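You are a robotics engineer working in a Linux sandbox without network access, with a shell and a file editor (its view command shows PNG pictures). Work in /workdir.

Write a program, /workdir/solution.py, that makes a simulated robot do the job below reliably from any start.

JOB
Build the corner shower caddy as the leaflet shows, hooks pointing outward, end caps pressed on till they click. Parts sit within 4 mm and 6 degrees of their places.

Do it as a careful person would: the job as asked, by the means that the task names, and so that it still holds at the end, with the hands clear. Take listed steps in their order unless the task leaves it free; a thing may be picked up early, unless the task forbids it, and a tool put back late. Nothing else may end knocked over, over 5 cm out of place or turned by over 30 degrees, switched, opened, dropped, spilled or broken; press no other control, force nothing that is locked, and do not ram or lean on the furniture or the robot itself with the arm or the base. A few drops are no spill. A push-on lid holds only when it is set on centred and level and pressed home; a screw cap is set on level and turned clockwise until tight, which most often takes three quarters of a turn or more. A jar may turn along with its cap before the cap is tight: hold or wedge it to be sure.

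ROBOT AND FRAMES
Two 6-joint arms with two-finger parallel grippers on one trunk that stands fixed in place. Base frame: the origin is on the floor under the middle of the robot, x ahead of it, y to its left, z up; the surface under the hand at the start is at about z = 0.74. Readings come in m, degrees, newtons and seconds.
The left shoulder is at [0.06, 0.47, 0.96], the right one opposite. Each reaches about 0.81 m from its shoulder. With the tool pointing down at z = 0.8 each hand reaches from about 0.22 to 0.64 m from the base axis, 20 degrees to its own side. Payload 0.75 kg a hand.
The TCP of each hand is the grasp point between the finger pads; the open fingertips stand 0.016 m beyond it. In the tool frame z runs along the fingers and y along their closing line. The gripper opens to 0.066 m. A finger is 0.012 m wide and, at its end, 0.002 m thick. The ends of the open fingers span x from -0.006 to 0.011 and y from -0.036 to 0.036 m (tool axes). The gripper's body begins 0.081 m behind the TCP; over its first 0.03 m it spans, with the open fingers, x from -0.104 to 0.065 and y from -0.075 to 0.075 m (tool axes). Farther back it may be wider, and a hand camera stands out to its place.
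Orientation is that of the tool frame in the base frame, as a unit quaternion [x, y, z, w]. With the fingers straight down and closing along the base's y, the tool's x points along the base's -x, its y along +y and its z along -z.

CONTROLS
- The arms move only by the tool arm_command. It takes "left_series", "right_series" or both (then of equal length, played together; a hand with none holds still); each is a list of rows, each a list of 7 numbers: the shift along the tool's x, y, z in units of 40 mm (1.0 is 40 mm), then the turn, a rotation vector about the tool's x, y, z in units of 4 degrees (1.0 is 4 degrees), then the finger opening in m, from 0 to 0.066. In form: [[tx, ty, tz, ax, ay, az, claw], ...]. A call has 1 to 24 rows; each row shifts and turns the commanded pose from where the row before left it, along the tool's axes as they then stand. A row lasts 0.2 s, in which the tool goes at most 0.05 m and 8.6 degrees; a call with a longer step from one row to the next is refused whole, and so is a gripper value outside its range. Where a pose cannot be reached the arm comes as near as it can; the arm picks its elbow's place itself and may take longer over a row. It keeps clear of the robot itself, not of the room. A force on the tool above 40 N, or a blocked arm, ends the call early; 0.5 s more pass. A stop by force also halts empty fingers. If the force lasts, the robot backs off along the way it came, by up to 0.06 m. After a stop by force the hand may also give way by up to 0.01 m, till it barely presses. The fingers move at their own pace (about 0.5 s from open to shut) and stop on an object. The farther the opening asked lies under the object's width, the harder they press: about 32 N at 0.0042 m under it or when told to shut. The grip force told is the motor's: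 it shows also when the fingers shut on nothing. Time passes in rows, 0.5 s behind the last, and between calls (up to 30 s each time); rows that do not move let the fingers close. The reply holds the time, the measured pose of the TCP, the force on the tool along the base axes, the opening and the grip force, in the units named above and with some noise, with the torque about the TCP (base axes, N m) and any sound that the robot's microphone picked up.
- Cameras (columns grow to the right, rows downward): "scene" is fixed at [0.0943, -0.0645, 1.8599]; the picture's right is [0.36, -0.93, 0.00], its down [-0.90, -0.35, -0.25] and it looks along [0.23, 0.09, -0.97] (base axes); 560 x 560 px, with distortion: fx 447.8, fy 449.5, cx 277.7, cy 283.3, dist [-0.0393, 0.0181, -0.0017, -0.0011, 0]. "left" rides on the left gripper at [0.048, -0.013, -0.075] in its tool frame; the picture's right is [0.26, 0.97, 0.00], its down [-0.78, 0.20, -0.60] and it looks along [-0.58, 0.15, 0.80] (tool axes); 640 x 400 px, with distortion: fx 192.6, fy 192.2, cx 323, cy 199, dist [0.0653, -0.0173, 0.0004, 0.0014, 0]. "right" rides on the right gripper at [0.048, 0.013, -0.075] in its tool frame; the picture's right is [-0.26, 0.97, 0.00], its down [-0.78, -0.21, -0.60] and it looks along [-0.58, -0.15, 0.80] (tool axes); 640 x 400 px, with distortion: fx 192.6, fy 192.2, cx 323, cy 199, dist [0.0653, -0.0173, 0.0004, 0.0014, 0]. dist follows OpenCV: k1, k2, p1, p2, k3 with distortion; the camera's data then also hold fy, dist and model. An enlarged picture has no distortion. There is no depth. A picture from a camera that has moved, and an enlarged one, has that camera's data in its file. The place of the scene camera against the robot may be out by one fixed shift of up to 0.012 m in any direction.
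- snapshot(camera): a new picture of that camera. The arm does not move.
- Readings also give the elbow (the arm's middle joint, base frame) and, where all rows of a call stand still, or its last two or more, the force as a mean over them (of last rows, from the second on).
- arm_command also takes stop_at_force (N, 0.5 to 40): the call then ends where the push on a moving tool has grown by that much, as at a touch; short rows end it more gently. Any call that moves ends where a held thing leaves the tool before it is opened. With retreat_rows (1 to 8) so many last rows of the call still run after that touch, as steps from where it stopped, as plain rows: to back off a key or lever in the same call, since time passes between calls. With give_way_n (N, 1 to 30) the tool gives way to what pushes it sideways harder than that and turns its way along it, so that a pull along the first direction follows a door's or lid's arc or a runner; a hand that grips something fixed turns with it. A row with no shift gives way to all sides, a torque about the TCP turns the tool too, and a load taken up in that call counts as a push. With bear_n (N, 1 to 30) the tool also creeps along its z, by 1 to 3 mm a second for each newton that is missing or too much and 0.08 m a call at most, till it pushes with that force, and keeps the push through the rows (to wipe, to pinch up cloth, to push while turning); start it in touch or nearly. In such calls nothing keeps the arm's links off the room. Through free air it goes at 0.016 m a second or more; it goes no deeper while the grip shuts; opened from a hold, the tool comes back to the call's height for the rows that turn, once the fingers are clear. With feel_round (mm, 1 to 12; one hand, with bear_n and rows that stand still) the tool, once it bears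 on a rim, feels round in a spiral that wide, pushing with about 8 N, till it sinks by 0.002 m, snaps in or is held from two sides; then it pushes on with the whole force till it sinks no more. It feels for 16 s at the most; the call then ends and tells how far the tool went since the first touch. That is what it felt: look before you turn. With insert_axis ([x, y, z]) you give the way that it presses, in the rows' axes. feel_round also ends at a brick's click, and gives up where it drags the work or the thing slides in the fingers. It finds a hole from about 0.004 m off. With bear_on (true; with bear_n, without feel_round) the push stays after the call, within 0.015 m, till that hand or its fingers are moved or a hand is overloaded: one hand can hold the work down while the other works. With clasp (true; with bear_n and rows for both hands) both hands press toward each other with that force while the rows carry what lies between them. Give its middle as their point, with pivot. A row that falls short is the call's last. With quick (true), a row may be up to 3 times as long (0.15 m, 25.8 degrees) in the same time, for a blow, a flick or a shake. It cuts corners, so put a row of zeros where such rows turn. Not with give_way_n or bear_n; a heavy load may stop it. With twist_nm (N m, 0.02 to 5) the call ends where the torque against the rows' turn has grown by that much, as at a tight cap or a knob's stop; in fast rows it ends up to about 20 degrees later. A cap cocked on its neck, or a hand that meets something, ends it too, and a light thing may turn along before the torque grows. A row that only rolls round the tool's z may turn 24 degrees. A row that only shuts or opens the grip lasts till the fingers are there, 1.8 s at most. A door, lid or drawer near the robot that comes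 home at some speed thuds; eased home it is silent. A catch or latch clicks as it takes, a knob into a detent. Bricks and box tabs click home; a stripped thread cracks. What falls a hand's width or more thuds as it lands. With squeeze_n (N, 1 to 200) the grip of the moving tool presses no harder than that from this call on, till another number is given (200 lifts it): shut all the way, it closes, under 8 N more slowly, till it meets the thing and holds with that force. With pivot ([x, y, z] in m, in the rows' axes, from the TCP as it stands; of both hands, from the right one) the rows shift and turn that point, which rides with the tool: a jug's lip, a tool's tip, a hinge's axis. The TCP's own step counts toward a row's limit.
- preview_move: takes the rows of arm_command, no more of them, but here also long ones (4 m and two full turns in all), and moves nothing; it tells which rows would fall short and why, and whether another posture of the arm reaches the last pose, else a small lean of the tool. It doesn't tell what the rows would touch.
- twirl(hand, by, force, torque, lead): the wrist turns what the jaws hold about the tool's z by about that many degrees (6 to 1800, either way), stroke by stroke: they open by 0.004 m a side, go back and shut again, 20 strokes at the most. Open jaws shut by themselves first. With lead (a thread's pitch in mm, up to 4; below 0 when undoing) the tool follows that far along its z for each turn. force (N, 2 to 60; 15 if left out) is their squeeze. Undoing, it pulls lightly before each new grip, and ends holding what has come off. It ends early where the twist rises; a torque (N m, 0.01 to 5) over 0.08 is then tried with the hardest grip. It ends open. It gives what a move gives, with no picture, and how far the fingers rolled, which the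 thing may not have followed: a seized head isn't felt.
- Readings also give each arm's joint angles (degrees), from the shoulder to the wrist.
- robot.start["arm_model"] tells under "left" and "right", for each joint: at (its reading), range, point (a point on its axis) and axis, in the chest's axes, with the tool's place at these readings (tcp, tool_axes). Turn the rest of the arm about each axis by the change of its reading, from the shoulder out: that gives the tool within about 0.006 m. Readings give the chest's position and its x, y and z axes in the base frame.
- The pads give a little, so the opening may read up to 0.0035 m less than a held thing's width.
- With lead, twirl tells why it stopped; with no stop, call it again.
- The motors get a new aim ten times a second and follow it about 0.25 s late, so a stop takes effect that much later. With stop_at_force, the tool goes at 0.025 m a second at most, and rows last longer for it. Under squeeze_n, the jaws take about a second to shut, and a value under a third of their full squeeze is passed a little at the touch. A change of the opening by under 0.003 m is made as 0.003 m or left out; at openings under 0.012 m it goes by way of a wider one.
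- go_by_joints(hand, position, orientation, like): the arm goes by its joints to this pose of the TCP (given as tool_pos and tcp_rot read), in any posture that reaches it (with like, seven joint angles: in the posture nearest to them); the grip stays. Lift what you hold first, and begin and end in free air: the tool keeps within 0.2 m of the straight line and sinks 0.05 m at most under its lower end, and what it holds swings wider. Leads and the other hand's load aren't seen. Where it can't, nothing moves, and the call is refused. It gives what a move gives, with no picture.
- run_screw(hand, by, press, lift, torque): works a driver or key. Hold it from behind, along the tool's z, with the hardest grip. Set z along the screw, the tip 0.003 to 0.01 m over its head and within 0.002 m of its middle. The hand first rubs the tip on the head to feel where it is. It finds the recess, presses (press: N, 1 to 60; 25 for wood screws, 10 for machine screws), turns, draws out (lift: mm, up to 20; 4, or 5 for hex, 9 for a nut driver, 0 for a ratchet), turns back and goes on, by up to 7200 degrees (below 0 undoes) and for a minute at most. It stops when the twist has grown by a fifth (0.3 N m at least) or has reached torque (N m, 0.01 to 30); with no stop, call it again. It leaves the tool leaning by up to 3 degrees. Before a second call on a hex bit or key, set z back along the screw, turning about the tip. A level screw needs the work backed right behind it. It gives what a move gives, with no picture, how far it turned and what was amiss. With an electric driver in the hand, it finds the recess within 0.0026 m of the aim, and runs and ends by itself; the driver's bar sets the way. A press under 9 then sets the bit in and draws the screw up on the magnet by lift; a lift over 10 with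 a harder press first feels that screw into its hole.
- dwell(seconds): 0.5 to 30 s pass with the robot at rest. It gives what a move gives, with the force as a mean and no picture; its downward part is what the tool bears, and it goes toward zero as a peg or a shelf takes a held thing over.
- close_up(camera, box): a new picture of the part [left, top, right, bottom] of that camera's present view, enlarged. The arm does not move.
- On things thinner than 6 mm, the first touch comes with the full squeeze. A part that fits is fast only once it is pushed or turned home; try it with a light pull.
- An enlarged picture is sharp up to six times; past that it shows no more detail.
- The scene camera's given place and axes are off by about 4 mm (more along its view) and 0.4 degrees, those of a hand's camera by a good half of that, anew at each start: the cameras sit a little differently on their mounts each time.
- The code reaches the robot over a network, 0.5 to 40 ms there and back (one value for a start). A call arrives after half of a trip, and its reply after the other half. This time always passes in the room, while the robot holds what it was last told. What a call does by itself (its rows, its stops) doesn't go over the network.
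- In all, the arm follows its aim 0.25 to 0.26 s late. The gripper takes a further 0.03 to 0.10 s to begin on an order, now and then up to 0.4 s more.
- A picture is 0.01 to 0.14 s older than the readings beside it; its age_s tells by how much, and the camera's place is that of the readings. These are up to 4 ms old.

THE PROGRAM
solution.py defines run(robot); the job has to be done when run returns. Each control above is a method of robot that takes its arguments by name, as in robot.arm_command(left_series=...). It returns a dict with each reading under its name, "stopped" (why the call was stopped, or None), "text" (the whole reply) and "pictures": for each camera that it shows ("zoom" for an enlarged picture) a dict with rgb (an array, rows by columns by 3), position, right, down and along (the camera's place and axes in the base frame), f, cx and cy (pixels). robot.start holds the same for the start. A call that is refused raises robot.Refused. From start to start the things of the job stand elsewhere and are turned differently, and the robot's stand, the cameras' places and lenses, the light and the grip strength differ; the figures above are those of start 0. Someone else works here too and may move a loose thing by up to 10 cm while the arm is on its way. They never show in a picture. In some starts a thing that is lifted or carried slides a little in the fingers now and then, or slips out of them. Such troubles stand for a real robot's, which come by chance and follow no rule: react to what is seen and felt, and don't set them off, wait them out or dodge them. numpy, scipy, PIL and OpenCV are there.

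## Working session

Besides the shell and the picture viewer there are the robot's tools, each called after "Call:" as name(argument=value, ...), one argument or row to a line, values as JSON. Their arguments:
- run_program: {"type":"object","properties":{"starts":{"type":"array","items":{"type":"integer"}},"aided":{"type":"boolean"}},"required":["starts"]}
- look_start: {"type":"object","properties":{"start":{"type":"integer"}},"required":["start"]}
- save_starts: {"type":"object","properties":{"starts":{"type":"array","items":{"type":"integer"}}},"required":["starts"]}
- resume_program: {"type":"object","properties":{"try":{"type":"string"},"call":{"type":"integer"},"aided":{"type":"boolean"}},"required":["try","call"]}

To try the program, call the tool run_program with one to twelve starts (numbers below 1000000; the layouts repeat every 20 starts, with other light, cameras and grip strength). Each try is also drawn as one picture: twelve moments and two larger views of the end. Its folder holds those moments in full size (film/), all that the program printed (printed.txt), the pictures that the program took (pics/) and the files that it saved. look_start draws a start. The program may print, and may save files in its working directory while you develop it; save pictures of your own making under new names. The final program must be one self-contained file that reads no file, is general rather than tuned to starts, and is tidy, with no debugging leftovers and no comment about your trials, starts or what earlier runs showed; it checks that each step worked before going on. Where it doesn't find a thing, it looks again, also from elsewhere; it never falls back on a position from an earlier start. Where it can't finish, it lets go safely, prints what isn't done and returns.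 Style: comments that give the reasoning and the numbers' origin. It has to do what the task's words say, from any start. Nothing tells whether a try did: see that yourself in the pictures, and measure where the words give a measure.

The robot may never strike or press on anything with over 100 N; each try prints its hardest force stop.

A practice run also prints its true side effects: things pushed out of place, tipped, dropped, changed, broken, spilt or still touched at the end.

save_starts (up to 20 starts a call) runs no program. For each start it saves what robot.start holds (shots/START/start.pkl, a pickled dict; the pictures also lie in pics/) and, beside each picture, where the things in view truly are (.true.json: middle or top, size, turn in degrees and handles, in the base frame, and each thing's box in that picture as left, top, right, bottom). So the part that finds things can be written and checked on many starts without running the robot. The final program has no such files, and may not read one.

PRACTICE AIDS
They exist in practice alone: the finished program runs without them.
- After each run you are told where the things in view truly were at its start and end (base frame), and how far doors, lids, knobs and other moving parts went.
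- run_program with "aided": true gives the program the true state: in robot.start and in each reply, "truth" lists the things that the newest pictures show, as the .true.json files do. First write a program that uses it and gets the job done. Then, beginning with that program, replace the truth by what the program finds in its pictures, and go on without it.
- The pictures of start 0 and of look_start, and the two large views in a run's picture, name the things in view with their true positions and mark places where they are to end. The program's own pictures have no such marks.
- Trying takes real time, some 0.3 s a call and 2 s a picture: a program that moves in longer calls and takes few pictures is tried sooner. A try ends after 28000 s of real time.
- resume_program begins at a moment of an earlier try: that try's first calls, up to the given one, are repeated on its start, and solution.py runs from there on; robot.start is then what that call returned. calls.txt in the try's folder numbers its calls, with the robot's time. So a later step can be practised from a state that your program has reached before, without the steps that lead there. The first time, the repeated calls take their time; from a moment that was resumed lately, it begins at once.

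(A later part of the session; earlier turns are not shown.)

Call:
run_program(
  starts=[440,441,442,443,444,445,446,447,448,449,450,451],
)

```text
start 440: the program ran to its end; ended at 1074 s after 701 calls; force stops 0; side effects: none; picture: runs/046_start440/film.png
truly, at the start (base frame, m): caddy base middle [0.503, -0.004, 0.753], turned -91.0 degrees; hook shelf middle [0.46, 0.277, 0.75], turned -91.0 degrees; soap shelf middle [0.468, -0.336, 0.75], turned -93.0 degrees; long leg middle [0.32, 0.445, 0.812], turned -93.0 degrees; short leg middle [0.317, 0.395, 0.797], turned -93.0 degrees; long leg middle [0.311, 0.295, 0.812], turned -93.0 degrees; short leg middle [0.314, 0.345, 0.797], turned -93.0 degrees; long leg middle [0.308, 0.246, 0.812], turned -93.0 degrees; short leg middle [0.305, 0.196, 0.797], turned -93.0 degrees; flannel hook middle [0.289, -0.371, 0.777], turned -95.0 degrees; flannel hook middle [0.283, -0.43, 0.777], turned -95.0 degrees; drip pan middle [0.329, 0.098, 0.751], turned -6.0 degrees; soap pan middle [0.286, -0.013, 0.75], turned 5.0 degrees; drain grid middle [0.338, -0.107, 0.752], turned 17.0 degrees; rose soap middle [0.274, -0.19, 0.75], turned 5.0 degrees; brush pot middle [0.322, -0.279, 0.775], turned -80.0 degrees
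truly, at the end (base frame, m): caddy base middle [0.391, 0.001, 0.753], turned -91.0 degrees; hook shelf middle [0.386, 0.001, 0.86], turned -91.0 degrees; soap shelf middle [0.391, 0.001, 0.938], turned -91.0 degrees; long leg middle [0.355, -0.101, 0.812], turned -71.0 degrees; short leg middle [0.355, -0.101, 0.905], turned 148.0 degrees; long leg middle [0.359, 0.104, 0.812], turned -74.0 degrees; short leg middle [0.359, 0.105, 0.905], turned 162.0 degrees; long leg middle [0.459, 0.0, 0.812], turned 164.0 degrees; short leg middle [0.46, -0.001, 0.905], turned -18.0 degrees; flannel hook middle [0.291, 0.062, 0.859], turned -108.0 degrees; flannel hook middle [0.288, -0.056, 0.859], turned -74.0 degrees; drip pan middle [0.361, 0.001, 0.757], turned -91.0 degrees; soap pan middle [0.349, 0.003, 0.942], turned 89.0 degrees; drain grid middle [0.35, 0.003, 0.949], turned -92.0 degrees; rose soap middle [0.35, 0.002, 0.971], turned 89.0 degrees; brush pot middle [0.412, 0.001, 0.967], turned -137.0 degrees
Mishap: the drain grid has moved
The caddy is built.

start 441: the program ran to its end; ended at 1074 s after 680 calls; force stops 0; side effects: none; picture: runs/046_start441/film.png
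truly, at the start (base frame, m): caddy base middle [0.604, -0.019, 0.753], turned -102.0 degrees; hook shelf middle [0.618, 0.31, 0.75], turned -91.0 degrees; soap shelf middle [0.628, -0.339, 0.75], turned -99.0 degrees; long leg middle [0.424, 0.401, 0.812], turned -100.0 degrees; short leg middle [0.416, 0.352, 0.797], turned -100.0 degrees; long leg middle [0.399, 0.253, 0.812], turned -100.0 degrees; short leg middle [0.408, 0.302, 0.797], turned -100.0 degrees; long leg middle [0.391, 0.204, 0.812], turned -100.0 degrees; short leg middle [0.383, 0.155, 0.797], turned -100.0 degrees; flannel hook middle [0.423, -0.44, 0.777], turned -100.0 degrees; flannel hook middle [0.412, -0.499, 0.777], turned -100.0 degrees; drip pan middle [0.402, 0.06, 0.751], turned -8.0 degrees; soap pan middle [0.383, -0.031, 0.75], turned 5.0 degrees; drain grid middle [0.365, -0.112, 0.752], turned 7.0 degrees; rose soap middle [0.427, -0.198, 0.75], turned 9.0 degrees; brush pot middle [0.472, -0.292, 0.775], turned -104.0 degrees
truly, at the end (base frame, m): caddy base middle [0.416, -0.022, 0.753], turned -90.0 degrees; hook shelf middle [0.411, -0.022, 0.86], turned -90.0 degrees; soap shelf middle [0.416, -0.021, 0.938], turned -90.0 degrees; long leg middle [0.382, -0.124, 0.812], turned -77.0 degrees; short leg middle [0.382, -0.124, 0.905], turned 134.0 degrees; long leg middle [0.382, 0.081, 0.812], turned -59.0 degrees; short leg middle [0.382, 0.081, 0.905], turned 165.0 degrees; long leg middle [0.485, -0.022, 0.812], turned 149.0 degrees; short leg middle [0.485, -0.021, 0.905], turned -39.0 degrees; flannel hook middle [0.315, 0.037, 0.859], turned -107.0 degrees; flannel hook middle [0.315, -0.081, 0.859], turned -73.0 degrees; drip pan middle [0.387, -0.021, 0.757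], turned -90.0 degrees; soap pan middle [0.374, -0.02, 0.942], turned 90.0 degrees; drain grid middle [0.374, -0.022, 0.949], turned 90.0 degrees; rose soap middle [0.375, -0.022, 0.971], turned -90.0 degrees; brush pot middle [0.437, -0.02, 0.967], turned -28.0 degrees
The caddy is built.

start 442: the program ran to its end; ended at 1182 s after 754 calls; force stops 0; side effects: none; picture: runs/046_start442/film.png
truly, at the start (base frame, m): caddy base middle [0.605, -0.026, 0.753], turned -97.0 degrees; hook shelf middle [0.628, 0.281, 0.75], turned -110.0 degrees; soap shelf middle [0.598, -0.36, 0.75], turned -77.0 degrees; long leg middle [0.403, 0.447, 0.812], turned -84.0 degrees; short leg middle [0.409, 0.397, 0.797], turned -84.0 degrees; long leg middle [0.42, 0.298, 0.812], turned -84.0 degrees; short leg middle [0.414, 0.348, 0.797], turned -84.0 degrees; long leg middle [0.425, 0.248, 0.812], turned -84.0 degrees; short leg middle [0.43, 0.199, 0.797], turned -84.0 degrees; flannel hook middle [0.416, -0.403, 0.777], turned -77.0 degrees; flannel hook middle [0.429, -0.462, 0.777], turned -77.0 degrees; drip pan middle [0.381, 0.088, 0.751], turned 20.0 degrees; soap pan middle [0.363, -0.055, 0.75], turned -10.0 degrees; drain grid middle [0.444, -0.166, 0.752], turned 20.0 degrees; rose soap middle [0.355, -0.197, 0.75], turned -7.0 degrees; brush pot middle [0.367, -0.272, 0.775], turned -107.0 degrees
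truly, at the end (base frame, m): caddy base middle [0.41, -0.002, 0.753], turned -92.0 degrees; hook shelf middle [0.405, -0.002, 0.86], turned -92.0 degrees; soap shelf middle [0.41, -0.002, 0.938], turned -92.0 degrees; long leg middle [0.374, -0.104, 0.812], turned -60.0 degrees; short leg middle [0.374, -0.104, 0.905], turned -62.0 degrees; long leg middle [0.379, 0.101, 0.812], turned -74.0 degrees; short leg middle [0.379, 0.102, 0.905], turned 161.0 degrees; long leg middle [0.479, -0.004, 0.812], turned -47.0 degrees; short leg middle [0.479, -0.004, 0.905], turned -33.0 degrees; flannel hook middle [0.311, 0.06, 0.859], turned -109.0 degrees; flannel hook middle [0.307, -0.058, 0.859], turned -75.0 degrees; drip pan middle [0.382, -0.002, 0.757], turned -92.0 degrees; soap pan middle [0.369, -0.002, 0.942], turned -92.0 degrees; drain grid middle [0.369, -0.002, 0.949], turned 88.0 degrees; rose soap middle [0.369, -0.001, 0.971], turned 88.0 degrees; brush pot middle [0.43, -0.002, 0.967], turned -3.0 degrees
The caddy is built.

start 443: the program ran to its end; ended at 1077 s after 689 calls; force stops 0; side effects: none; picture: runs/046_start443/film.png
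truly, at the start (base frame, m): caddy base middle [0.573, -0.04, 0.753], turned -87.0 degrees; hook shelf middle [0.569, 0.285, 0.75], turned -84.0 degrees; soap shelf middle [0.585, -0.364, 0.75], turned -86.0 degrees; long leg middle [0.389, 0.417, 0.812], turned -83.0 degrees; short leg middle [0.395, 0.367, 0.797], turned -83.0 degrees; long leg middle [0.406, 0.268, 0.812], turned -83.0 degrees; short leg middle [0.401, 0.318, 0.797], turned -83.0 degrees; long leg middle [0.412, 0.218, 0.812], turned -83.0 degrees; short leg middle [0.418, 0.169, 0.797], turned -83.0 degrees; flannel hook middle [0.41, -0.423, 0.777], turned -107.0 degrees; flannel hook middle [0.392, -0.48, 0.777], turned -107.0 degrees; drip pan middle [0.39, 0.069, 0.751], turned -7.0 degrees; soap pan middle [0.394, -0.018, 0.75], turned 14.0 degrees; drain grid middle [0.362, -0.109, 0.752], turned 0.0 degrees; rose soap middle [0.394, -0.184, 0.75], turned -7.0 degrees; brush pot middle [0.414, -0.302, 0.775], turned -86.0 degrees
truly, at the end (base frame, m): caddy base middle [0.407, -0.006, 0.753], turned -92.0 degrees; hook shelf middle [0.402, -0.006, 0.86], turned -92.0 degrees; soap shelf middle [0.406, -0.006, 0.938], turned -92.0 degrees; long leg middle [0.369, -0.108, 0.812], turned -61.0 degrees; short leg middle [0.369, -0.108, 0.905], turned -48.0 degrees; long leg middle [0.376, 0.097, 0.812], turned -76.0 degrees; short leg middle [0.376, 0.098, 0.905], turned 178.0 degrees; long leg middle [0.475, -0.009, 0.812], turned -47.0 degrees; short leg middle [0.476, -0.008, 0.905], turned -34.0 degrees; flannel hook middle [0.308, 0.057, 0.859], turned -109.0 degrees; flannel hook middle [0.303, -0.062, 0.859], turned -75.0 degrees; drip pan middle [0.378, -0.006, 0.757],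 turned -92.0 degrees; soap pan middle [0.365, -0.005, 0.942], turned 87.0 degrees; drain grid middle [0.364, -0.005, 0.949], turned 87.0 degrees; rose soap middle [0.364, -0.005, 0.971], turned 87.0 degrees; brush pot middle [0.427, -0.006, 0.967], turned 22.0 degrees
The caddy is built.

start 444: the program ran to its end; ended at 1100 s after 718 calls; force stops 0; side effects: none; picture: runs/046_start444/film.png
truly, at the start (base frame, m): caddy base middle [0.61, -0.056, 0.753], turned -89.0 degrees; hook shelf middle [0.562, 0.247, 0.75], turned -86.0 degrees; soap shelf middle [0.606, -0.366, 0.75], turned -84.0 degrees; long leg middle [0.389, 0.382, 0.812], turned -86.0 degrees; short leg middle [0.392, 0.332, 0.797], turned -86.0 degrees; long leg middle [0.398, 0.232, 0.812], turned -86.0 degrees; short leg middle [0.395, 0.282, 0.797], turned -86.0 degrees; long leg middle [0.401, 0.182, 0.812], turned -86.0 degrees; short leg middle [0.404, 0.132, 0.797], turned -86.0 degrees; flannel hook middle [0.393, -0.413, 0.777], turned -86.0 degrees; flannel hook middle [0.396, -0.473, 0.777], turned -86.0 degrees; drip pan middle [0.398, 0.052, 0.751], turned 1.0 degrees; soap pan middle [0.371, -0.031, 0.75], turned 12.0 degrees; drain grid middle [0.405, -0.116, 0.752], turned -6.0 degrees; rose soap middle [0.437, -0.19, 0.75], turned -8.0 degrees; brush pot middle [0.356, -0.287, 0.775], turned -82.0 degrees
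truly, at the end (base frame, m): caddy base middle [0.406, -0.052, 0.753], turned -91.0 degrees; hook shelf middle [0.401, -0.052, 0.86], turned -91.0 degrees; soap shelf middle [0.406, -0.052, 0.938], turned -91.0 degrees; long leg middle [0.369, -0.154, 0.812], turned -64.0 degrees; short leg middle [0.37, -0.154, 0.905], turned -46.0 degrees; long leg middle [0.374, 0.051, 0.812], turned -91.0 degrees; short leg middle [0.374, 0.051, 0.905], turned 165.0 degrees; long leg middle [0.474, -0.054, 0.812], turned -151.0 degrees; short leg middle [0.474, -0.054, 0.905], turned -2.0 degrees; flannel hook middle [0.306, 0.009, 0.859], turned -108.0 degrees; flannel hook middle [0.304, -0.109, 0.859], turned -74.0 degrees; drip pan middle [0.377, -0.052, 0.757], turned -91.0 degrees; soap pan middle [0.365, -0.05, 0.942], turned 88.0 degrees; drain grid middle [0.364, -0.05, 0.949], turned -92.0 degrees; rose soap middle [0.364, -0.05, 0.971], turned 88.0 degrees; brush pot middle [0.427, -0.052, 0.967], turned -140.0 degrees
The caddy is built.

start 445: the program ran to its end; ended at 1109 s after 732 calls; force stops 0; side effects: none; picture: runs/046_start445/film.png
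truly, at the start (base frame, m): caddy base middle [0.607, -0.011, 0.753], turned -83.0 degrees; hook shelf middle [0.561, 0.307, 0.75], turned -99.0 degrees; soap shelf middle [0.587, -0.374, 0.75], turned -95.0 degrees; long leg middle [0.364, 0.417, 0.812], turned -85.0 degrees; short leg middle [0.368, 0.367, 0.797], turned -85.0 degrees; long leg middle [0.377, 0.267, 0.812], turned -85.0 degrees; short leg middle [0.372, 0.317, 0.797], turned -85.0 degrees; long leg middle [0.381, 0.217, 0.812], turned -85.0 degrees; short leg middle [0.385, 0.168, 0.797], turned -85.0 degrees; flannel hook middle [0.39, -0.38, 0.777], turned -79.0 degrees; flannel hook middle [0.402, -0.439, 0.777], turned -79.0 degrees; drip pan middle [0.376, 0.081, 0.751], turned -8.0 degrees; soap pan middle [0.397, -0.01, 0.75], turned -7.0 degrees; drain grid middle [0.362, -0.111, 0.752], turned 13.0 degrees; rose soap middle [0.35, -0.195, 0.75], turned -18.0 degrees; brush pot middle [0.405, -0.266, 0.775], turned -87.0 degrees
truly, at the end (base frame, m): caddy base middle [0.405, -0.012, 0.753], turned -88.0 degrees; hook shelf middle [0.401, -0.012, 0.86], turned -88.0 degrees; soap shelf middle [0.406, -0.012, 0.938], turned -88.0 degrees; long leg middle [0.375, -0.116, 0.812], turned -59.0 degrees; short leg middle [0.375, -0.115, 0.905], turned -58.0 degrees; long leg middle [0.369, 0.089, 0.812], turned -85.0 degrees; short leg middle [0.369, 0.089, 0.905], turned 151.0 degrees; long leg middle [0.474, -0.01, 0.812], turned -43.0 degrees; short leg middle [0.475, -0.01, 0.905], turned -13.0 degrees; flannel hook middle [0.303, 0.044, 0.859], turned -105.0 degrees; flannel hook middle [0.306, -0.074, 0.859], turned -71.0 degrees; drip pan middle [0.376, -0.013, 0.757], turned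 -88.0 degrees; soap pan middle [0.364, -0.012, 0.942], turned 92.0 degrees; drain grid middle [0.364, -0.012, 0.949], turned 92.0 degrees; rose soap middle [0.365, -0.012, 0.971], turned -88.0 degrees; brush pot middle [0.427, -0.01, 0.967], turned 5.0 degrees
The caddy is built.

start 446: the program ran to its end; ended at 1123 s after 726 calls; force stops 0; side effects: none; picture: runs/046_start446/film.png
truly, at the start (base frame, m): caddy base middle [0.614, -0.029, 0.753], turned -84.0 degrees; hook shelf middle [0.578, 0.289, 0.75], turned -64.0 degrees; soap shelf middle [0.597, -0.367, 0.75], turned -97.0 degrees; long leg middle [0.357, 0.426, 0.812], turned -83.0 degrees; short leg middle [0.363, 0.376, 0.797], turned -83.0 degrees; long leg middle [0.375, 0.277, 0.812], turned -83.0 degrees; short leg middle [0.369, 0.327, 0.797], turned -83.0 degrees; long leg middle [0.381, 0.227, 0.812], turned -83.0 degrees; short leg middle [0.387, 0.178, 0.797], turned -83.0 degrees; flannel hook middle [0.416, -0.428, 0.777], turned -101.0 degrees; flannel hook middle [0.404, -0.486, 0.777], turned -101.0 degrees; drip pan middle [0.39, 0.073, 0.751], turned -12.0 degrees; soap pan middle [0.422, -0.012, 0.75], turned 2.0 degrees; drain grid middle [0.409, -0.097, 0.752], turned -16.0 degrees; rose soap middle [0.434, -0.168, 0.75], turned 3.0 degrees; brush pot middle [0.439, -0.273, 0.775], turned -65.0 degrees
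truly, at the end (base frame, m): caddy base middle [0.413, -0.001, 0.753], turned -92.0 degrees; hook shelf middle [0.408, -0.001, 0.86], turned -92.0 degrees; soap shelf middle [0.413, -0.001, 0.938], turned -92.0 degrees; long leg middle [0.375, -0.102, 0.812], turned -61.0 degrees; short leg middle [0.376, -0.102, 0.905], turned -48.0 degrees; long leg middle [0.383, 0.103, 0.812], turned -77.0 degrees; short leg middle [0.383, 0.103, 0.905], turned 163.0 degrees; long leg middle [0.482, -0.003, 0.812], turned -47.0 degrees; short leg middle [0.482, -0.003, 0.905], turned -17.0 degrees; flannel hook middle [0.314, 0.062, 0.859], turned -109.0 degrees; flannel hook middle [0.31, -0.056, 0.859], turned -75.0 degrees; drip pan middle [0.384, 0.001, 0.757], turned -92.0 degrees; soap pan middle [0.371, 0.0, 0.942], turned 88.0 degrees; drain grid middle [0.371, 0.001, 0.949], turned 88.0 degrees; rose soap middle [0.372, 0.002, 0.971], turned 87.0 degrees; brush pot middle [0.434, -0.001, 0.967], turned -111.0 degrees
The caddy is built.

start 447: the program ran to its end; ended at 1016 s after 655 calls; force stops 0; side effects: none; picture: runs/046_start447/film.png
truly, at the start (base frame, m): caddy base middle [0.607, -0.017, 0.753], turned -95.0 degrees; hook shelf middle [0.588, 0.323, 0.75], turned -102.0 degrees; soap shelf middle [0.582, -0.325, 0.75], turned -96.0 degrees; long leg middle [0.39, 0.388, 0.812], turned -82.0 degrees; short leg middle [0.397, 0.338, 0.797], turned -82.0 degrees; long leg middle [0.41, 0.239, 0.812], turned -82.0 degrees; short leg middle [0.404, 0.289, 0.797], turned -82.0 degrees; long leg middle [0.417, 0.19, 0.812], turned -82.0 degrees; short leg middle [0.424, 0.14, 0.797], turned -82.0 degrees; flannel hook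 middle [0.41, -0.42, 0.777], turned -75.0 degrees; flannel hook middle [0.425, -0.478, 0.777], turned -75.0 degrees; drip pan middle [0.363, 0.063, 0.751], turned 1.0 degrees; soap pan middle [0.384, -0.014, 0.75], turned -1.0 degrees; drain grid middle [0.417, -0.104, 0.752], turned 12.0 degrees; rose soap middle [0.366, -0.18, 0.75], turned -25.0 degrees; brush pot middle [0.427, -0.292, 0.775], turned -85.0 degrees
truly, at the end (base frame, m): caddy base middle [0.399, -0.032, 0.753], turned -92.0 degrees; hook shelf middle [0.394, -0.032, 0.86], turned -92.0 degrees; soap shelf middle [0.399, -0.032, 0.938], turned -92.0 degrees; long leg middle [0.362, -0.133, 0.812], turned -62.0 degrees; short leg middle [0.362, -0.134, 0.905], turned 148.0 degrees; long leg middle [0.369, 0.071, 0.812], turned -77.0 degrees; short leg middle [0.369, 0.072, 0.905], turned 178.0 degrees; long leg middle [0.468, -0.034, 0.812], turned -150.0 degrees; short leg middle [0.468, -0.034, 0.905], turned -32.0 degrees; flannel hook middle [0.3, 0.03, 0.859], turned -109.0 degrees; flannel hook middle [0.296, -0.088, 0.859], turned -75.0 degrees; drip pan middle [0.37, -0.031, 0.757], turned -92.0 degrees; soap pan middle [0.357, -0.031, 0.942], turned 88.0 degrees; drain grid middle [0.357, -0.031, 0.949], turned -92.0 degrees; rose soap middle [0.358, -0.03, 0.971], turned 88.0 degrees; brush pot middle [0.421, -0.032, 0.967], turned -134.0 degrees
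The caddy is built.

start 448: the program ran to its end; ended at 1118 s after 716 calls; force stops 0; side effects: none; picture: runs/046_start448/film.png
truly, at the start (base frame, m): caddy base middle [0.553, -0.003, 0.753], turned -92.0 degrees; hook shelf middle [0.559, 0.288, 0.75], turned -101.0 degrees; soap shelf middle [0.568, -0.322, 0.75], turned -81.0 degrees; long leg middle [0.394, 0.424, 0.812], turned -93.0 degrees; short leg middle [0.391, 0.374, 0.797], turned -93.0 degrees; long leg middle [0.385, 0.275, 0.812], turned -93.0 degrees; short leg middle [0.388, 0.324, 0.797], turned -93.0 degrees; long leg middle [0.383, 0.225, 0.812], turned -93.0 degrees; short leg middle [0.38, 0.175, 0.797], turned -93.0 degrees; flannel hook middle [0.402, -0.417, 0.777], turned -98.0 degrees; flannel hook middle [0.394, -0.477, 0.777], turned -98.0 degrees; drip pan middle [0.37, 0.103, 0.751], turned 6.0 degrees; soap pan middle [0.375, -0.022, 0.75], turned 15.0 degrees; drain grid middle [0.361, -0.12, 0.752], turned -1.0 degrees; rose soap middle [0.353, -0.192, 0.75], turned 22.0 degrees; brush pot middle [0.348, -0.273, 0.775], turned -109.0 degrees
truly, at the end (base frame, m): caddy base middle [0.399, -0.007, 0.753], turned -89.0 degrees; hook shelf middle [0.394, -0.007, 0.86], turned -89.0 degrees; soap shelf middle [0.398, -0.008, 0.938], turned -89.0 degrees; long leg middle [0.368, -0.111, 0.812], turned -73.0 degrees; short leg middle [0.367, -0.111, 0.905], turned -59.0 degrees; long leg middle [0.363, 0.094, 0.812], turned -86.0 degrees; short leg middle [0.363, 0.095, 0.905], turned 150.0 degrees; long leg middle [0.468, -0.006, 0.812], turned -43.0 degrees; short leg middle [0.467, -0.006, 0.905], turned -45.0 degrees; flannel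 hook middle [0.297, 0.05, 0.859], turned -106.0 degrees; flannel hook middle [0.3, -0.068, 0.859], turned -72.0 degrees; drip pan middle [0.371, -0.009, 0.757], turned -88.0 degrees; soap pan middle [0.356, -0.009, 0.942], turned 91.0 degrees; drain grid middle [0.357, -0.008, 0.949], turned -90.0 degrees; rose soap middle [0.357, -0.008, 0.971], turned 90.0 degrees; brush pot middle [0.418, -0.008, 0.967], turned 175.0 degrees
The caddy is built.

start 449: the program ran to its end; ended at 1088 s after 724 calls; force stops 0; side effects: none; picture: runs/046_start449/film.png
truly, at the start (base frame, m): caddy base middle [0.564, -0.019, 0.753], turned -83.0 degrees; hook shelf middle [0.605, 0.289, 0.75], turned -83.0 degrees; soap shelf middle [0.618, -0.333, 0.75], turned -76.0 degrees; long leg middle [0.428, 0.414, 0.812], turned -91.0 degrees; short leg middle [0.427, 0.364, 0.797], turned -91.0 degrees; long leg middle [0.426, 0.264, 0.812], turned -91.0 degrees; short leg middle [0.427, 0.314, 0.797], turned -91.0 degrees; long leg middle [0.426, 0.214, 0.812], turned -91.0 degrees; short leg middle [0.425, 0.164, 0.797], turned -91.0 degrees; flannel hook middle [0.405, -0.432, 0.777], turned -81.0 degrees; flannel hook middle [0.415, -0.491, 0.777], turned -81.0 degrees; drip pan middle [0.378, 0.079, 0.751], turned 21.0 degrees; soap pan middle [0.365, -0.027, 0.75], turned -1.0 degrees; drain grid middle [0.379, -0.108, 0.752], turned -3.0 degrees; rose soap middle [0.403, -0.178, 0.75], turned 15.0 degrees; brush pot middle [0.387, -0.303, 0.775], turned -112.0 degrees
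truly, at the end (base frame, m): caddy base middle [0.412, -0.009, 0.753], turned -88.0 degrees; hook shelf middle [0.408, -0.01, 0.86], turned -88.0 degrees; soap shelf middle [0.413, -0.008, 0.938], turned -88.0 degrees; long leg middle [0.382, -0.113, 0.812], turned -58.0 degrees; short leg middle [0.382, -0.113, 0.905], turned -75.0 degrees; long leg middle [0.375, 0.092, 0.812], turned -85.0 degrees; short leg middle [0.375, 0.092, 0.905], turned 166.0 degrees; long leg middle [0.482, -0.007, 0.812], turned -42.0 degrees; short leg middle [0.482, -0.006, 0.905], turned -28.0 degrees; flannel hook middle [0.309, 0.045, 0.859], turned -105.0 degrees; flannel hook middle [0.314, -0.073, 0.859], turned -71.0 degrees; drip pan middle [0.383, -0.01, 0.757], turned -88.0 degrees; soap pan middle [0.371, -0.009, 0.942], turned -88.0 degrees; drain grid middle [0.372, -0.009, 0.949], turned 92.0 degrees; rose soap middle [0.372, -0.009, 0.971], turned 91.0 degrees; brush pot middle [0.433, -0.007, 0.967], turned -172.0 degrees
Mishap: the legs are not where the rack should have them
Mishap: the fingers missed the base
Mishap: the base is not where it was
The caddy is built.

start 450: the program ran to its end; ended at 1152 s after 755 calls; force stops 0; side effects: none; picture: runs/046_start450/film.png
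truly, at the start (base frame, m): caddy base middle [0.599, -0.023, 0.753], turned -81.0 degrees; hook shelf middle [0.577, 0.266, 0.75], turned -90.0 degrees; soap shelf middle [0.568, -0.325, 0.75], turned -100.0 degrees; long leg middle [0.382, 0.4, 0.812], turned -93.0 degrees; short leg middle [0.38, 0.35, 0.797], turned -93.0 degrees; long leg middle [0.374, 0.25, 0.812], turned -93.0 degrees; short leg middle [0.377, 0.3, 0.797], turned -93.0 degrees; long leg middle [0.372, 0.2, 0.812], turned -93.0 degrees; short leg middle [0.369, 0.15, 0.797], turned -93.0 degrees; flannel hook middle [0.384, -0.416, 0.777], turned -85.0 degrees; flannel hook middle [0.389, -0.476, 0.777], turned -85.0 degrees; drip pan middle [0.403, 0.068, 0.751], turned 13.0 degrees; soap pan middle [0.389, -0.047, 0.75], turned -23.0 degrees; drain grid middle [0.386, -0.133, 0.752], turned 0.0 degrees; rose soap middle [0.339, -0.194, 0.75], turned 0.0 degrees; brush pot middle [0.351, -0.285, 0.775], turned -91.0 degrees
truly, at the end (base frame, m): caddy base middle [0.398, -0.026, 0.753], turned -89.0 degrees; hook shelf middle [0.393, -0.026, 0.86], turned -89.0 degrees; soap shelf middle [0.398, -0.026, 0.938], turned -89.0 degrees; long leg middle [0.366, -0.129, 0.812], turned -58.0 degrees; short leg middle [0.367, -0.129, 0.905], turned -43.0 degrees; long leg middle [0.362, 0.076, 0.812], turned -87.0 degrees; short leg middle [0.362, 0.076, 0.905], turned 168.0 degrees; long leg middle [0.467, -0.025, 0.812], turned -44.0 degrees; short leg middle [0.467, -0.024, 0.905], turned -29.0 degrees; flannel hook middle [0.296, 0.031, 0.859], turned -106.0 degrees; flannel hook middle [0.298, -0.087, 0.859], turned -72.0 degrees; drip pan middle [0.369, -0.027, 0.757], turned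 -89.0 degrees; soap pan middle [0.356, -0.027, 0.942], turned 91.0 degrees; drain grid middle [0.356, -0.026, 0.949], turned 90.0 degrees; rose soap middle [0.357, -0.026, 0.971], turned 91.0 degrees; brush pot middle [0.419, -0.026, 0.967], turned -1.0 degrees
Mishap: the soap pan is not where it was
Mishap: the left arm cannot reach there
The caddy is built.

start 451: the program ran to its end; ended at 1101 s after 710 calls; force stops 0; side effects: none; picture: runs/046_start451/film.png
truly, at the start (base frame, m): caddy base middle [0.603, -0.041, 0.753], turned -91.0 degrees; hook shelf middle [0.587, 0.301, 0.75], turned -114.0 degrees; soap shelf middle [0.617, -0.363, 0.75], turned -92.0 degrees; long leg middle [0.366, 0.38, 0.812], turned -90.0 degrees; short leg middle [0.366, 0.33, 0.797], turned -90.0 degrees; long leg middle [0.365, 0.23, 0.812], turned -90.0 degrees; short leg middle [0.365, 0.28, 0.797], turned -90.0 degrees; long leg middle [0.365, 0.18, 0.812], turned -90.0 degrees; short leg middle [0.365, 0.13, 0.797], turned -90.0 degrees; flannel hook middle [0.414, -0.43, 0.777], turned -96.0 degrees; flannel hook middle [0.407, -0.489, 0.777], turned -96.0 degrees; drip pan middle [0.377, 0.054, 0.751], turned 2.0 degrees; soap pan middle [0.39, -0.022, 0.75], turned 0.0 degrees; drain grid middle [0.425, -0.108, 0.752], turned 13.0 degrees; rose soap middle [0.43, -0.197, 0.75], turned 7.0 degrees; brush pot middle [0.34, -0.203, 0.775], turned -100.0 degrees
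truly, at the end (base frame, m): caddy base middle [0.406, -0.048, 0.753], turned -91.0 degrees; hook shelf middle [0.401, -0.048, 0.86], turned -91.0 degrees; soap shelf middle [0.406, -0.048, 0.938], turned -91.0 degrees; long leg middle [0.37, -0.15, 0.812], turned -62.0 degrees; short leg middle [0.37, -0.15, 0.905], turned 149.0 degrees; long leg middle [0.374, 0.055, 0.812], turned -76.0 degrees; short leg middle [0.374, 0.056, 0.905], turned 164.0 degrees; long leg middle [0.475, -0.05, 0.812], turned -149.0 degrees; short leg middle [0.475, -0.05, 0.905], turned -30.0 degrees; flannel hook middle [0.306, 0.014, 0.859], turned -108.0 degrees; flannel hook middle [0.304, -0.105, 0.859], turned -74.0 degrees; drip pan middle [0.378, -0.048, 0.757], turned 89.0 degrees; soap pan middle [0.365, -0.046, 0.942], turned 89.0 degrees; drain grid middle [0.365, -0.047, 0.949], turned 89.0 degrees; rose soap middle [0.365, -0.047, 0.971], turned -91.0 degrees; brush pot middle [0.427, -0.049, 0.968], turned -179.0 degrees
The caddy is built.
```

```bash
cd /workdir && python3 mont.py /tmp/e.png 4 0.55 $(for s in 440 441 442 443 444 445 446 447 448 449 450 451; do ls runs/046_start$s/pics/*zoom.png | sort -t/ -k4 -n | tail -1; done)
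```

```text
(no output)
```

View /tmp/e.png

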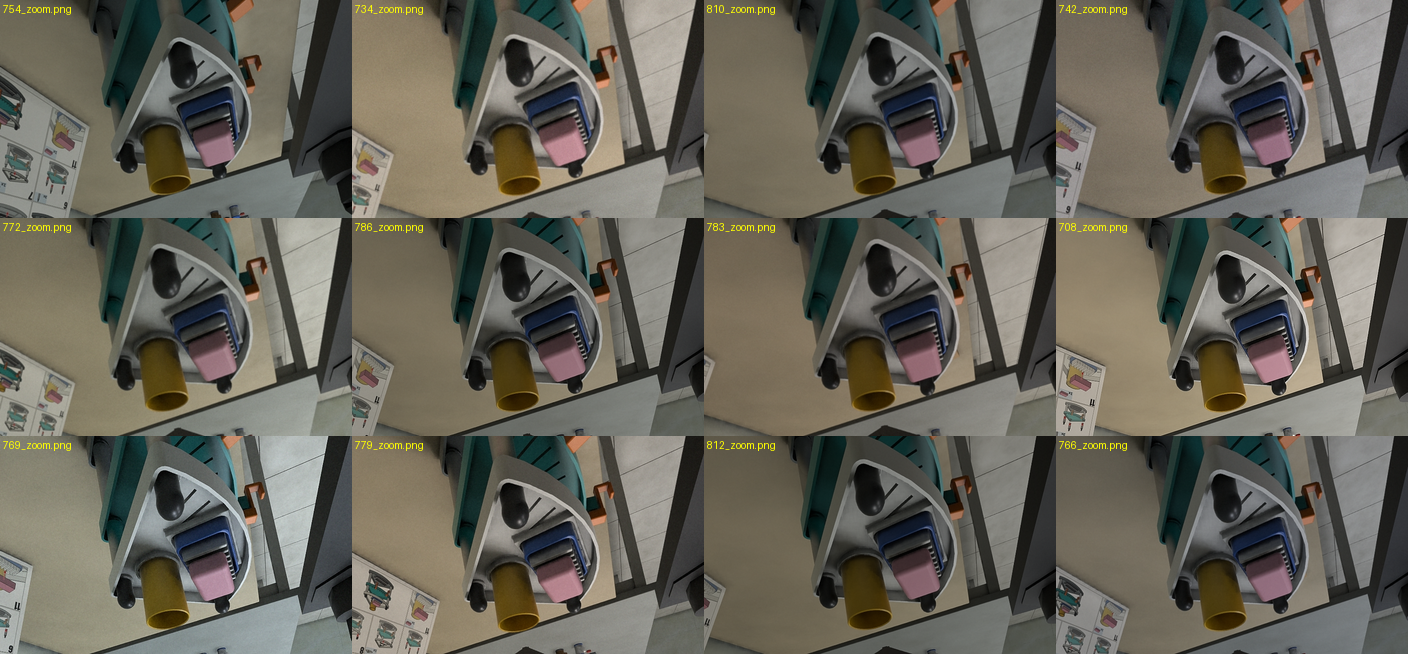

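Call:
run_program(
  starts=[452,453,454,455,456,457,458,459],
)

```text
start 452: the program ran to its end; ended at 1040 s after 683 calls; force stops 0; side effects: none; picture: runs/047_start452/film.png
truly, at the start (base frame, m): caddy base middle [0.605, -0.046, 0.753], turned -85.0 degrees; hook shelf middle [0.607, 0.318, 0.75], turned -100.0 degrees; soap shelf middle [0.621, -0.347, 0.75], turned -67.0 degrees; long leg middle [0.388, 0.408, 0.812], turned -82.0 degrees; short leg middle [0.395, 0.359, 0.797], turned -82.0 degrees; long leg middle [0.41, 0.26, 0.812], turned -82.0 degrees; short leg middle [0.402, 0.309, 0.797], turned -82.0 degrees; long leg middle [0.417, 0.21, 0.812], turned -82.0 degrees; short leg middle [0.424, 0.161, 0.797], turned -82.0 degrees; flannel hook middle [0.422, -0.43, 0.777], turned -91.0 degrees; flannel hook middle [0.421, -0.49, 0.777], turned -91.0 degrees; drip pan middle [0.408, 0.08, 0.751], turned 10.0 degrees; soap pan middle [0.441, -0.016, 0.75], turned 11.0 degrees; drain grid middle [0.444, -0.102, 0.752], turned 11.0 degrees; rose soap middle [0.351, -0.174, 0.75], turned 22.0 degrees; brush pot middle [0.401, -0.312, 0.775], turned -56.0 degrees
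truly, at the end (base frame, m): caddy base middle [0.406, -0.012, 0.753], turned -92.0 degrees; hook shelf middle [0.401, -0.012, 0.86], turned -92.0 degrees; soap shelf middle [0.406, -0.011, 0.938], turned -92.0 degrees; long leg middle [0.368, -0.113, 0.812], turned -61.0 degrees; short leg middle [0.369, -0.113, 0.905], turned 145.0 degrees; long leg middle [0.377, 0.092, 0.812], turned -76.0 degrees; short leg middle [0.377, 0.093, 0.905], turned 180.0 degrees; long leg middle [0.475, -0.015, 0.812], turned -47.0 degrees; short leg middle [0.476, -0.015, 0.905], turned -32.0 degrees; flannel hook middle [0.308, 0.051, 0.859], turned -109.0 degrees; flannel hook middle [0.303, -0.067, 0.859], turned -75.0 degrees; drip pan middle [0.378, -0.011, 0.757], turned -92.0 degrees; soap pan middle [0.365, -0.009, 0.942], turned 87.0 degrees; drain grid middle [0.364, -0.01, 0.949], turned 88.0 degrees; rose soap middle [0.364, -0.01, 0.971], turned 87.0 degrees; brush pot middle [0.427, -0.012, 0.967], turned 64.0 degrees
The caddy is built.

start 453: the program ran to its end; ended at 1082 s after 711 calls; force stops 0; side effects: none; picture: runs/047_start453/film.png
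truly, at the start (base frame, m): caddy base middle [0.583, -0.02, 0.753], turned -84.0 degrees; hook shelf middle [0.629, 0.305, 0.75], turned -95.0 degrees; soap shelf middle [0.581, -0.326, 0.75], turned -81.0 degrees; long leg middle [0.39, 0.422, 0.812], turned -82.0 degrees; short leg middle [0.397, 0.373, 0.797], turned -82.0 degrees; long leg middle [0.412, 0.274, 0.812], turned -82.0 degrees; short leg middle [0.405, 0.323, 0.797], turned -82.0 degrees; long leg middle [0.419, 0.224, 0.812], turned -82.0 degrees; short leg middle [0.427, 0.175, 0.797], turned -82.0 degrees; flannel hook middle [0.398, -0.402, 0.777], turned -80.0 degrees; flannel hook middle [0.408, -0.461, 0.777], turned -80.0 degrees; drip pan middle [0.377, 0.084, 0.751], turned 21.0 degrees; soap pan middle [0.41, -0.023, 0.75], turned 1.0 degrees; drain grid middle [0.37, -0.1, 0.752], turned 3.0 degrees; rose soap middle [0.407, -0.178, 0.75], turned 13.0 degrees; brush pot middle [0.362, -0.263, 0.775], turned -70.0 degrees
truly, at the end (base frame, m): caddy base middle [0.405, -0.008, 0.753], turned -92.0 degrees; hook shelf middle [0.401, -0.008, 0.86], turned -92.0 degrees; soap shelf middle [0.406, -0.007, 0.938], turned -92.0 degrees; long leg middle [0.368, -0.109, 0.812], turned -61.0 degrees; short leg middle [0.368, -0.109, 0.905], turned 149.0 degrees; long leg middle [0.375, 0.096, 0.812], turned -75.0 degrees; short leg middle [0.375, 0.096, 0.905], turned -180.0 degrees; long leg middle [0.474, -0.01, 0.812], turned -45.0 degrees; short leg middle [0.475, -0.01, 0.905], turned -17.0 degrees; flannel hook middle [0.306, 0.054, 0.859], turned -109.0 degrees; flannel hook middle [0.302, -0.063, 0.859], turned -75.0 degrees; drip pan middle [0.376, -0.007, 0.757], turned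 -92.0 degrees; soap pan middle [0.364, -0.006, 0.942], turned 88.0 degrees; drain grid middle [0.364, -0.006, 0.949], turned 89.0 degrees; rose soap middle [0.363, -0.007, 0.971], turned 89.0 degrees; brush pot middle [0.427, -0.007, 0.967], turned -128.0 degrees
The caddy is built.

start 454: the program ran to its end; ended at 1108 s after 722 calls; force stops 0; side effects: none; picture: runs/047_start454/film.png
truly, at the start (base frame, m): caddy base middle [0.565, -0.002, 0.753], turned -91.0 degrees; hook shelf middle [0.577, 0.322, 0.75], turned -101.0 degrees; soap shelf middle [0.606, -0.345, 0.75], turned -90.0 degrees; long leg middle [0.391, 0.425, 0.812], turned -89.0 degrees; short leg middle [0.392, 0.375, 0.797], turned -89.0 degrees; long leg middle [0.393, 0.275, 0.812], turned -89.0 degrees; short leg middle [0.392, 0.325, 0.797], turned -89.0 degrees; long leg middle [0.393, 0.225, 0.812], turned -89.0 degrees; short leg middle [0.394, 0.175, 0.797], turned -89.0 degrees; flannel hook middle [0.394, -0.418, 0.777], turned -72.0 degrees; flannel hook middle [0.412, -0.476, 0.777], turned -72.0 degrees; drip pan middle [0.361, 0.103, 0.751], turned -1.0 degrees; soap pan middle [0.395, -0.01, 0.75], turned -25.0 degrees; drain grid middle [0.382, -0.104, 0.752], turned -13.0 degrees; rose soap middle [0.416, -0.194, 0.75], turned 15.0 degrees; brush pot middle [0.411, -0.282, 0.775], turned -112.0 degrees
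truly, at the end (base frame, m): caddy base middle [0.395, -0.003, 0.753], turned -91.0 degrees; hook shelf middle [0.391, -0.003, 0.86], turned -91.0 degrees; soap shelf middle [0.396, -0.003, 0.938], turned -91.0 degrees; long leg middle [0.36, -0.105, 0.812], turned -61.0 degrees; short leg middle [0.36, -0.105, 0.905], turned -48.0 degrees; long leg middle [0.364, 0.1, 0.812], turned -76.0 degrees; short leg middle [0.364, 0.1, 0.905], turned 166.0 degrees; long leg middle [0.464, -0.005, 0.812], turned -48.0 degrees; short leg middle [0.464, -0.004, 0.905], turned -17.0 degrees; flannel hook middle [0.296, 0.058, 0.859], turned -108.0 degrees; flannel hook middle [0.293, -0.06, 0.859], turned -74.0 degrees; drip pan middle [0.367, -0.003, 0.757], turned -91.0 degrees; soap pan middle [0.355, -0.001, 0.942], turned 89.0 degrees; drain grid middle [0.355, -0.001, 0.949], turned -91.0 degrees; rose soap middle [0.355, -0.002, 0.971], turned 89.0 degrees; brush pot middle [0.416, -0.002, 0.967], turned -21.0 degrees
Mishap: the right arm stopped in row 6 (right hand): the held thing left the tool; the commanded pose is now the measured one
The caddy is built.

start 455: the program ran to its end; ended at 1116 s after 731 calls; force stops 0; side effects: none; picture: runs/047_start455/film.png
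truly, at the start (base frame, m): caddy base middle [0.57, -0.033, 0.753], turned -95.0 degrees; hook shelf middle [0.544, 0.254, 0.75], turned -90.0 degrees; soap shelf middle [0.58, -0.337, 0.75], turned -93.0 degrees; long leg middle [0.387, 0.416, 0.812], turned -95.0 degrees; short leg middle [0.383, 0.366, 0.797], turned -95.0 degrees; long leg middle [0.375, 0.267, 0.812], turned -95.0 degrees; short leg middle [0.379, 0.316, 0.797], turned -95.0 degrees; long leg middle [0.371, 0.217, 0.812], turned -95.0 degrees; short leg middle [0.367, 0.167, 0.797], turned -95.0 degrees; flannel hook middle [0.414, -0.367, 0.777], turned -91.0 degrees; flannel hook middle [0.413, -0.427, 0.777], turned -91.0 degrees; drip pan middle [0.365, 0.079, 0.751], turned -2.0 degrees; soap pan middle [0.38, -0.014, 0.75], turned -5.0 degrees; drain grid middle [0.378, -0.098, 0.752], turned 9.0 degrees; rose soap middle [0.406, -0.177, 0.75], turned -1.0 degrees; brush pot middle [0.353, -0.259, 0.775], turned -108.0 degrees
truly, at the end (base frame, m): caddy base middle [0.394, -0.013, 0.753], turned -92.0 degrees; hook shelf middle [0.39, -0.013, 0.86], turned -92.0 degrees; soap shelf middle [0.394, -0.013, 0.938], turned -92.0 degrees; long leg middle [0.356, -0.115, 0.812], turned -73.0 degrees; short leg middle [0.356, -0.115, 0.905], turned -61.0 degrees; long leg middle [0.364, 0.091, 0.812], turned -74.0 degrees; short leg middle [0.363, 0.091, 0.905], turned 163.0 degrees; long leg middle [0.463, -0.016, 0.812], turned -47.0 degrees; short leg middle [0.463, -0.016, 0.905], turned -32.0 degrees; flannel hook middle [0.296, 0.05, 0.859], turned -109.0 degrees; flannel hook middle [0.291, -0.068, 0.859], turned -75.0 degrees; drip pan middle [0.365, -0.013, 0.757], turned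 -91.0 degrees; soap pan middle [0.353, -0.012, 0.942], turned 88.0 degrees; drain grid middle [0.352, -0.012, 0.949], turned 88.0 degrees; rose soap middle [0.352, -0.012, 0.971], turned 88.0 degrees; brush pot middle [0.415, -0.014, 0.967], turned -17.0 degrees
The caddy is built.

start 456: the program ran to its end; ended at 1224 s after 784 calls; force stops 0; side effects: none; picture: runs/047_start456/film.png
truly, at the start (base frame, m): caddy base middle [0.574, -0.011, 0.753], turned -84.0 degrees; hook shelf middle [0.56, 0.297, 0.75], turned -90.0 degrees; soap shelf middle [0.623, -0.336, 0.75], turned -87.0 degrees; long leg middle [0.42, 0.435, 0.812], turned -93.0 degrees; short leg middle [0.417, 0.385, 0.797], turned -93.0 degrees; long leg middle [0.413, 0.285, 0.812], turned -93.0 degrees; short leg middle [0.415, 0.335, 0.797], turned -93.0 degrees; long leg middle [0.41, 0.235, 0.812], turned -93.0 degrees; short leg middle [0.408, 0.185, 0.797], turned -93.0 degrees; flannel hook middle [0.412, -0.436, 0.777], turned -79.0 degrees; flannel hook middle [0.423, -0.495, 0.777], turned -79.0 degrees; drip pan middle [0.4, 0.073, 0.751], turned 0.0 degrees; soap pan middle [0.385, -0.02, 0.75], turned -7.0 degrees; drain grid middle [0.355, -0.11, 0.752], turned -15.0 degrees; rose soap middle [0.471, -0.197, 0.75], turned -18.0 degrees; brush pot middle [0.444, -0.333, 0.775], turned -107.0 degrees
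truly, at the end (base frame, m): caddy base middle [0.407, -0.001, 0.753], turned -89.0 degrees; hook shelf middle [0.403, -0.001, 0.86], turned -89.0 degrees; soap shelf middle [0.408, -0.001, 0.938], turned -89.0 degrees; long leg middle [0.376, -0.105, 0.812], turned -70.0 degrees; short leg middle [0.376, -0.105, 0.905], turned 135.0 degrees; long leg middle [0.371, 0.101, 0.812], turned -69.0 degrees; short leg middle [0.372, 0.101, 0.905], turned 164.0 degrees; long leg middle [0.476, 0.0, 0.812], turned -47.0 degrees; short leg middle [0.477, 0.0, 0.905], turned -29.0 degrees; flannel hook middle [0.305, 0.055, 0.859], turned -106.0 degrees; flannel hook middle [0.308, -0.063, 0.859], turned -72.0 degrees; drip pan middle [0.379, -0.003, 0.757], turned -89.0 degrees; soap pan middle [0.366, -0.001, 0.942], turned 91.0 degrees; drain grid middle [0.366, -0.002, 0.949], turned 91.0 degrees; rose soap middle [0.365, -0.001, 0.971], turned 91.0 degrees; brush pot middle [0.429, 0.001, 0.967], turned 2.0 degrees
Mishap: the left arm stopped in row 6 (left hand): the held thing left the tool; the commanded pose is now the measured one
Mishap: the right arm stopped in row 6 (right hand): the held thing left the tool; the commanded pose is now the measured one
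The caddy is built.

start 457: the program ran to its end; ended at 1039 s after 674 calls; force stops 0; side effects: none; picture: runs/047_start457/film.png
truly, at the start (base frame, m): caddy base middle [0.595, -0.061, 0.753], turned -88.0 degrees; hook shelf middle [0.588, 0.266, 0.75], turned -94.0 degrees; soap shelf middle [0.619, -0.368, 0.75], turned -86.0 degrees; long leg middle [0.345, 0.388, 0.812], turned -80.0 degrees; short leg middle [0.353, 0.339, 0.797], turned -80.0 degrees; long leg middle [0.37, 0.24, 0.812], turned -80.0 degrees; short leg middle [0.362, 0.289, 0.797], turned -80.0 degrees; long leg middle [0.379, 0.191, 0.812], turned -80.0 degrees; short leg middle [0.388, 0.142, 0.797], turned -80.0 degrees; flannel hook middle [0.43, -0.429, 0.777], turned -101.0 degrees; flannel hook middle [0.419, -0.488, 0.777], turned -101.0 degrees; drip pan middle [0.412, 0.067, 0.751], turned 1.0 degrees; soap pan middle [0.406, -0.015, 0.75], turned 2.0 degrees; drain grid middle [0.401, -0.108, 0.752], turned 12.0 degrees; rose soap middle [0.44, -0.177, 0.75], turned -7.0 degrees; brush pot middle [0.39, -0.282, 0.775], turned -75.0 degrees
truly, at the end (base frame, m): caddy base middle [0.41, -0.044, 0.753], turned -92.0 degrees; hook shelf middle [0.406, -0.044, 0.86], turned -92.0 degrees; soap shelf middle [0.41, -0.043, 0.938], turned -92.0 degrees; long leg middle [0.372, -0.145, 0.812], turned -64.0 degrees; short leg middle [0.372, -0.145, 0.905], turned 166.0 degrees; long leg middle [0.38, 0.06, 0.812], turned -75.0 degrees; short leg middle [0.38, 0.06, 0.905], turned 178.0 degrees; long leg middle [0.479, -0.047, 0.812], turned -147.0 degrees; short leg middle [0.479, -0.046, 0.905], turned -16.0 degrees; flannel hook middle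 [0.312, 0.019, 0.859], turned -109.0 degrees; flannel hook middle [0.307, -0.099, 0.859], turned -75.0 degrees; drip pan middle [0.382, -0.043, 0.757], turned -91.0 degrees; soap pan middle [0.368, -0.041, 0.942], turned 87.0 degrees; drain grid middle [0.37, -0.041, 0.949], turned 87.0 degrees; rose soap middle [0.37, -0.042, 0.971], turned 87.0 degrees; brush pot middle [0.43, -0.043, 0.967], turned -133.0 degrees
Mishap: the soap is not where it was
The caddy is built.

start 458: the program ran to its end; ended at 1031 s after 673 calls; force stops 0; side effects: none; picture: runs/047_start458/film.png
truly, at the start (base frame, m): caddy base middle [0.6, -0.02, 0.753], turned -104.0 degrees; hook shelf middle [0.575, 0.308, 0.75], turned -92.0 degrees; soap shelf middle [0.604, -0.339, 0.75], turned -81.0 degrees; long leg middle [0.385, 0.42, 0.812], turned -91.0 degrees; short leg middle [0.384, 0.37, 0.797], turned -91.0 degrees; long leg middle [0.382, 0.27, 0.812], turned -91.0 degrees; short leg middle [0.383, 0.32, 0.797], turned -91.0 degrees; long leg middle [0.381, 0.22, 0.812], turned -91.0 degrees; short leg middle [0.38, 0.17, 0.797], turned -91.0 degrees; flannel hook middle [0.399, -0.419, 0.777], turned -72.0 degrees; flannel hook middle [0.418, -0.476, 0.777], turned -72.0 degrees; drip pan middle [0.385, 0.089, 0.751], turned 4.0 degrees; soap pan middle [0.42, -0.014, 0.75], turned -12.0 degrees; drain grid middle [0.384, -0.109, 0.752], turned -2.0 degrees; rose soap middle [0.411, -0.187, 0.75], turned 27.0 degrees; brush pot middle [0.378, -0.279, 0.775], turned -117.0 degrees
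truly, at the end (base frame, m): caddy base middle [0.408, -0.01, 0.753], turned -91.0 degrees; hook shelf middle [0.402, -0.01, 0.86], turned -91.0 degrees; soap shelf middle [0.407, -0.009, 0.938], turned -91.0 degrees; long leg middle [0.373, -0.112, 0.812], turned -70.0 degrees; short leg middle [0.373, -0.111, 0.905], turned 150.0 degrees; long leg middle [0.375, 0.093, 0.812], turned -74.0 degrees; short leg middle [0.374, 0.093, 0.905], turned 162.0 degrees; long leg middle [0.476, -0.01, 0.812], turned 163.0 degrees; short leg middle [0.476, -0.01, 0.905], turned -15.0 degrees; flannel hook middle [0.307, 0.05, 0.859], turned -108.0 degrees; flannel hook middle [0.306, -0.068, 0.859], turned -74.0 degrees; drip pan middle [0.38, -0.01, 0.757], turned -90.0 degrees; soap pan middle [0.365, -0.009, 0.942], turned 89.0 degrees; drain grid middle [0.366, -0.008, 0.949], turned -90.0 degrees; rose soap middle [0.366, -0.009, 0.971], turned -91.0 degrees; brush pot middle [0.428, -0.008, 0.967], turned -176.0 degrees
Mishap: the drain grid has moved
The caddy is built.

start 459: the program ran to its end; ended at 1077 s after 704 calls; force stops 0; side effects: none; picture: runs/047_start459/film.png
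truly, at the start (base frame, m): caddy base middle [0.596, -0.037, 0.753], turned -105.0 degrees; hook shelf middle [0.579, 0.27, 0.75], turned -99.0 degrees; soap shelf middle [0.635, -0.353, 0.75], turned -88.0 degrees; long leg middle [0.418, 0.42, 0.812], turned -92.0 degrees; short leg middle [0.416, 0.37, 0.797], turned -92.0 degrees; long leg middle [0.412, 0.27, 0.812], turned -92.0 degrees; short leg middle [0.414, 0.32, 0.797], turned -92.0 degrees; long leg middle [0.411, 0.22, 0.812], turned -92.0 degrees; short leg middle [0.409, 0.17, 0.797], turned -92.0 degrees; flannel hook middle [0.419, -0.442, 0.777], turned -110.0 degrees; flannel hook middle [0.398, -0.498, 0.777], turned -110.0 degrees; drip pan middle [0.372, 0.082, 0.751], turned 16.0 degrees; soap pan middle [0.365, -0.009, 0.75], turned 6.0 degrees; drain grid middle [0.413, -0.093, 0.752], turned -2.0 degrees; rose soap middle [0.378, -0.169, 0.75], turned 4.0 degrees; brush pot middle [0.433, -0.262, 0.775], turned -53.0 degrees
truly, at the end (base frame, m): caddy base middle [0.407, -0.007, 0.753], turned -92.0 degrees; hook shelf middle [0.402, -0.006, 0.86], turned -92.0 degrees; soap shelf middle [0.407, -0.006, 0.938], turned -92.0 degrees; long leg middle [0.369, -0.108, 0.812], turned -61.0 degrees; short leg middle [0.37, -0.108, 0.905], turned 132.0 degrees; long leg middle [0.376, 0.097, 0.812], turned -75.0 degrees; short leg middle [0.376, 0.097, 0.905], turned 163.0 degrees; long leg middle [0.475, -0.009, 0.812], turned -48.0 degrees; short leg middle [0.476, -0.009, 0.905], turned -34.0 degrees; flannel hook middle [0.308, 0.056, 0.859], turned -109.0 degrees; flannel hook middle [0.304, -0.062, 0.859], turned -75.0 degrees; drip pan middle [0.378, -0.006, 0.757], turned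 -92.0 degrees; soap pan middle [0.365, -0.005, 0.942], turned 88.0 degrees; drain grid middle [0.366, -0.005, 0.949], turned 88.0 degrees; rose soap middle [0.365, -0.005, 0.971], turned 88.0 degrees; brush pot middle [0.428, -0.006, 0.967], turned -100.0 degrees
Mishap: the end cap is not where it was
The caddy is built.
```

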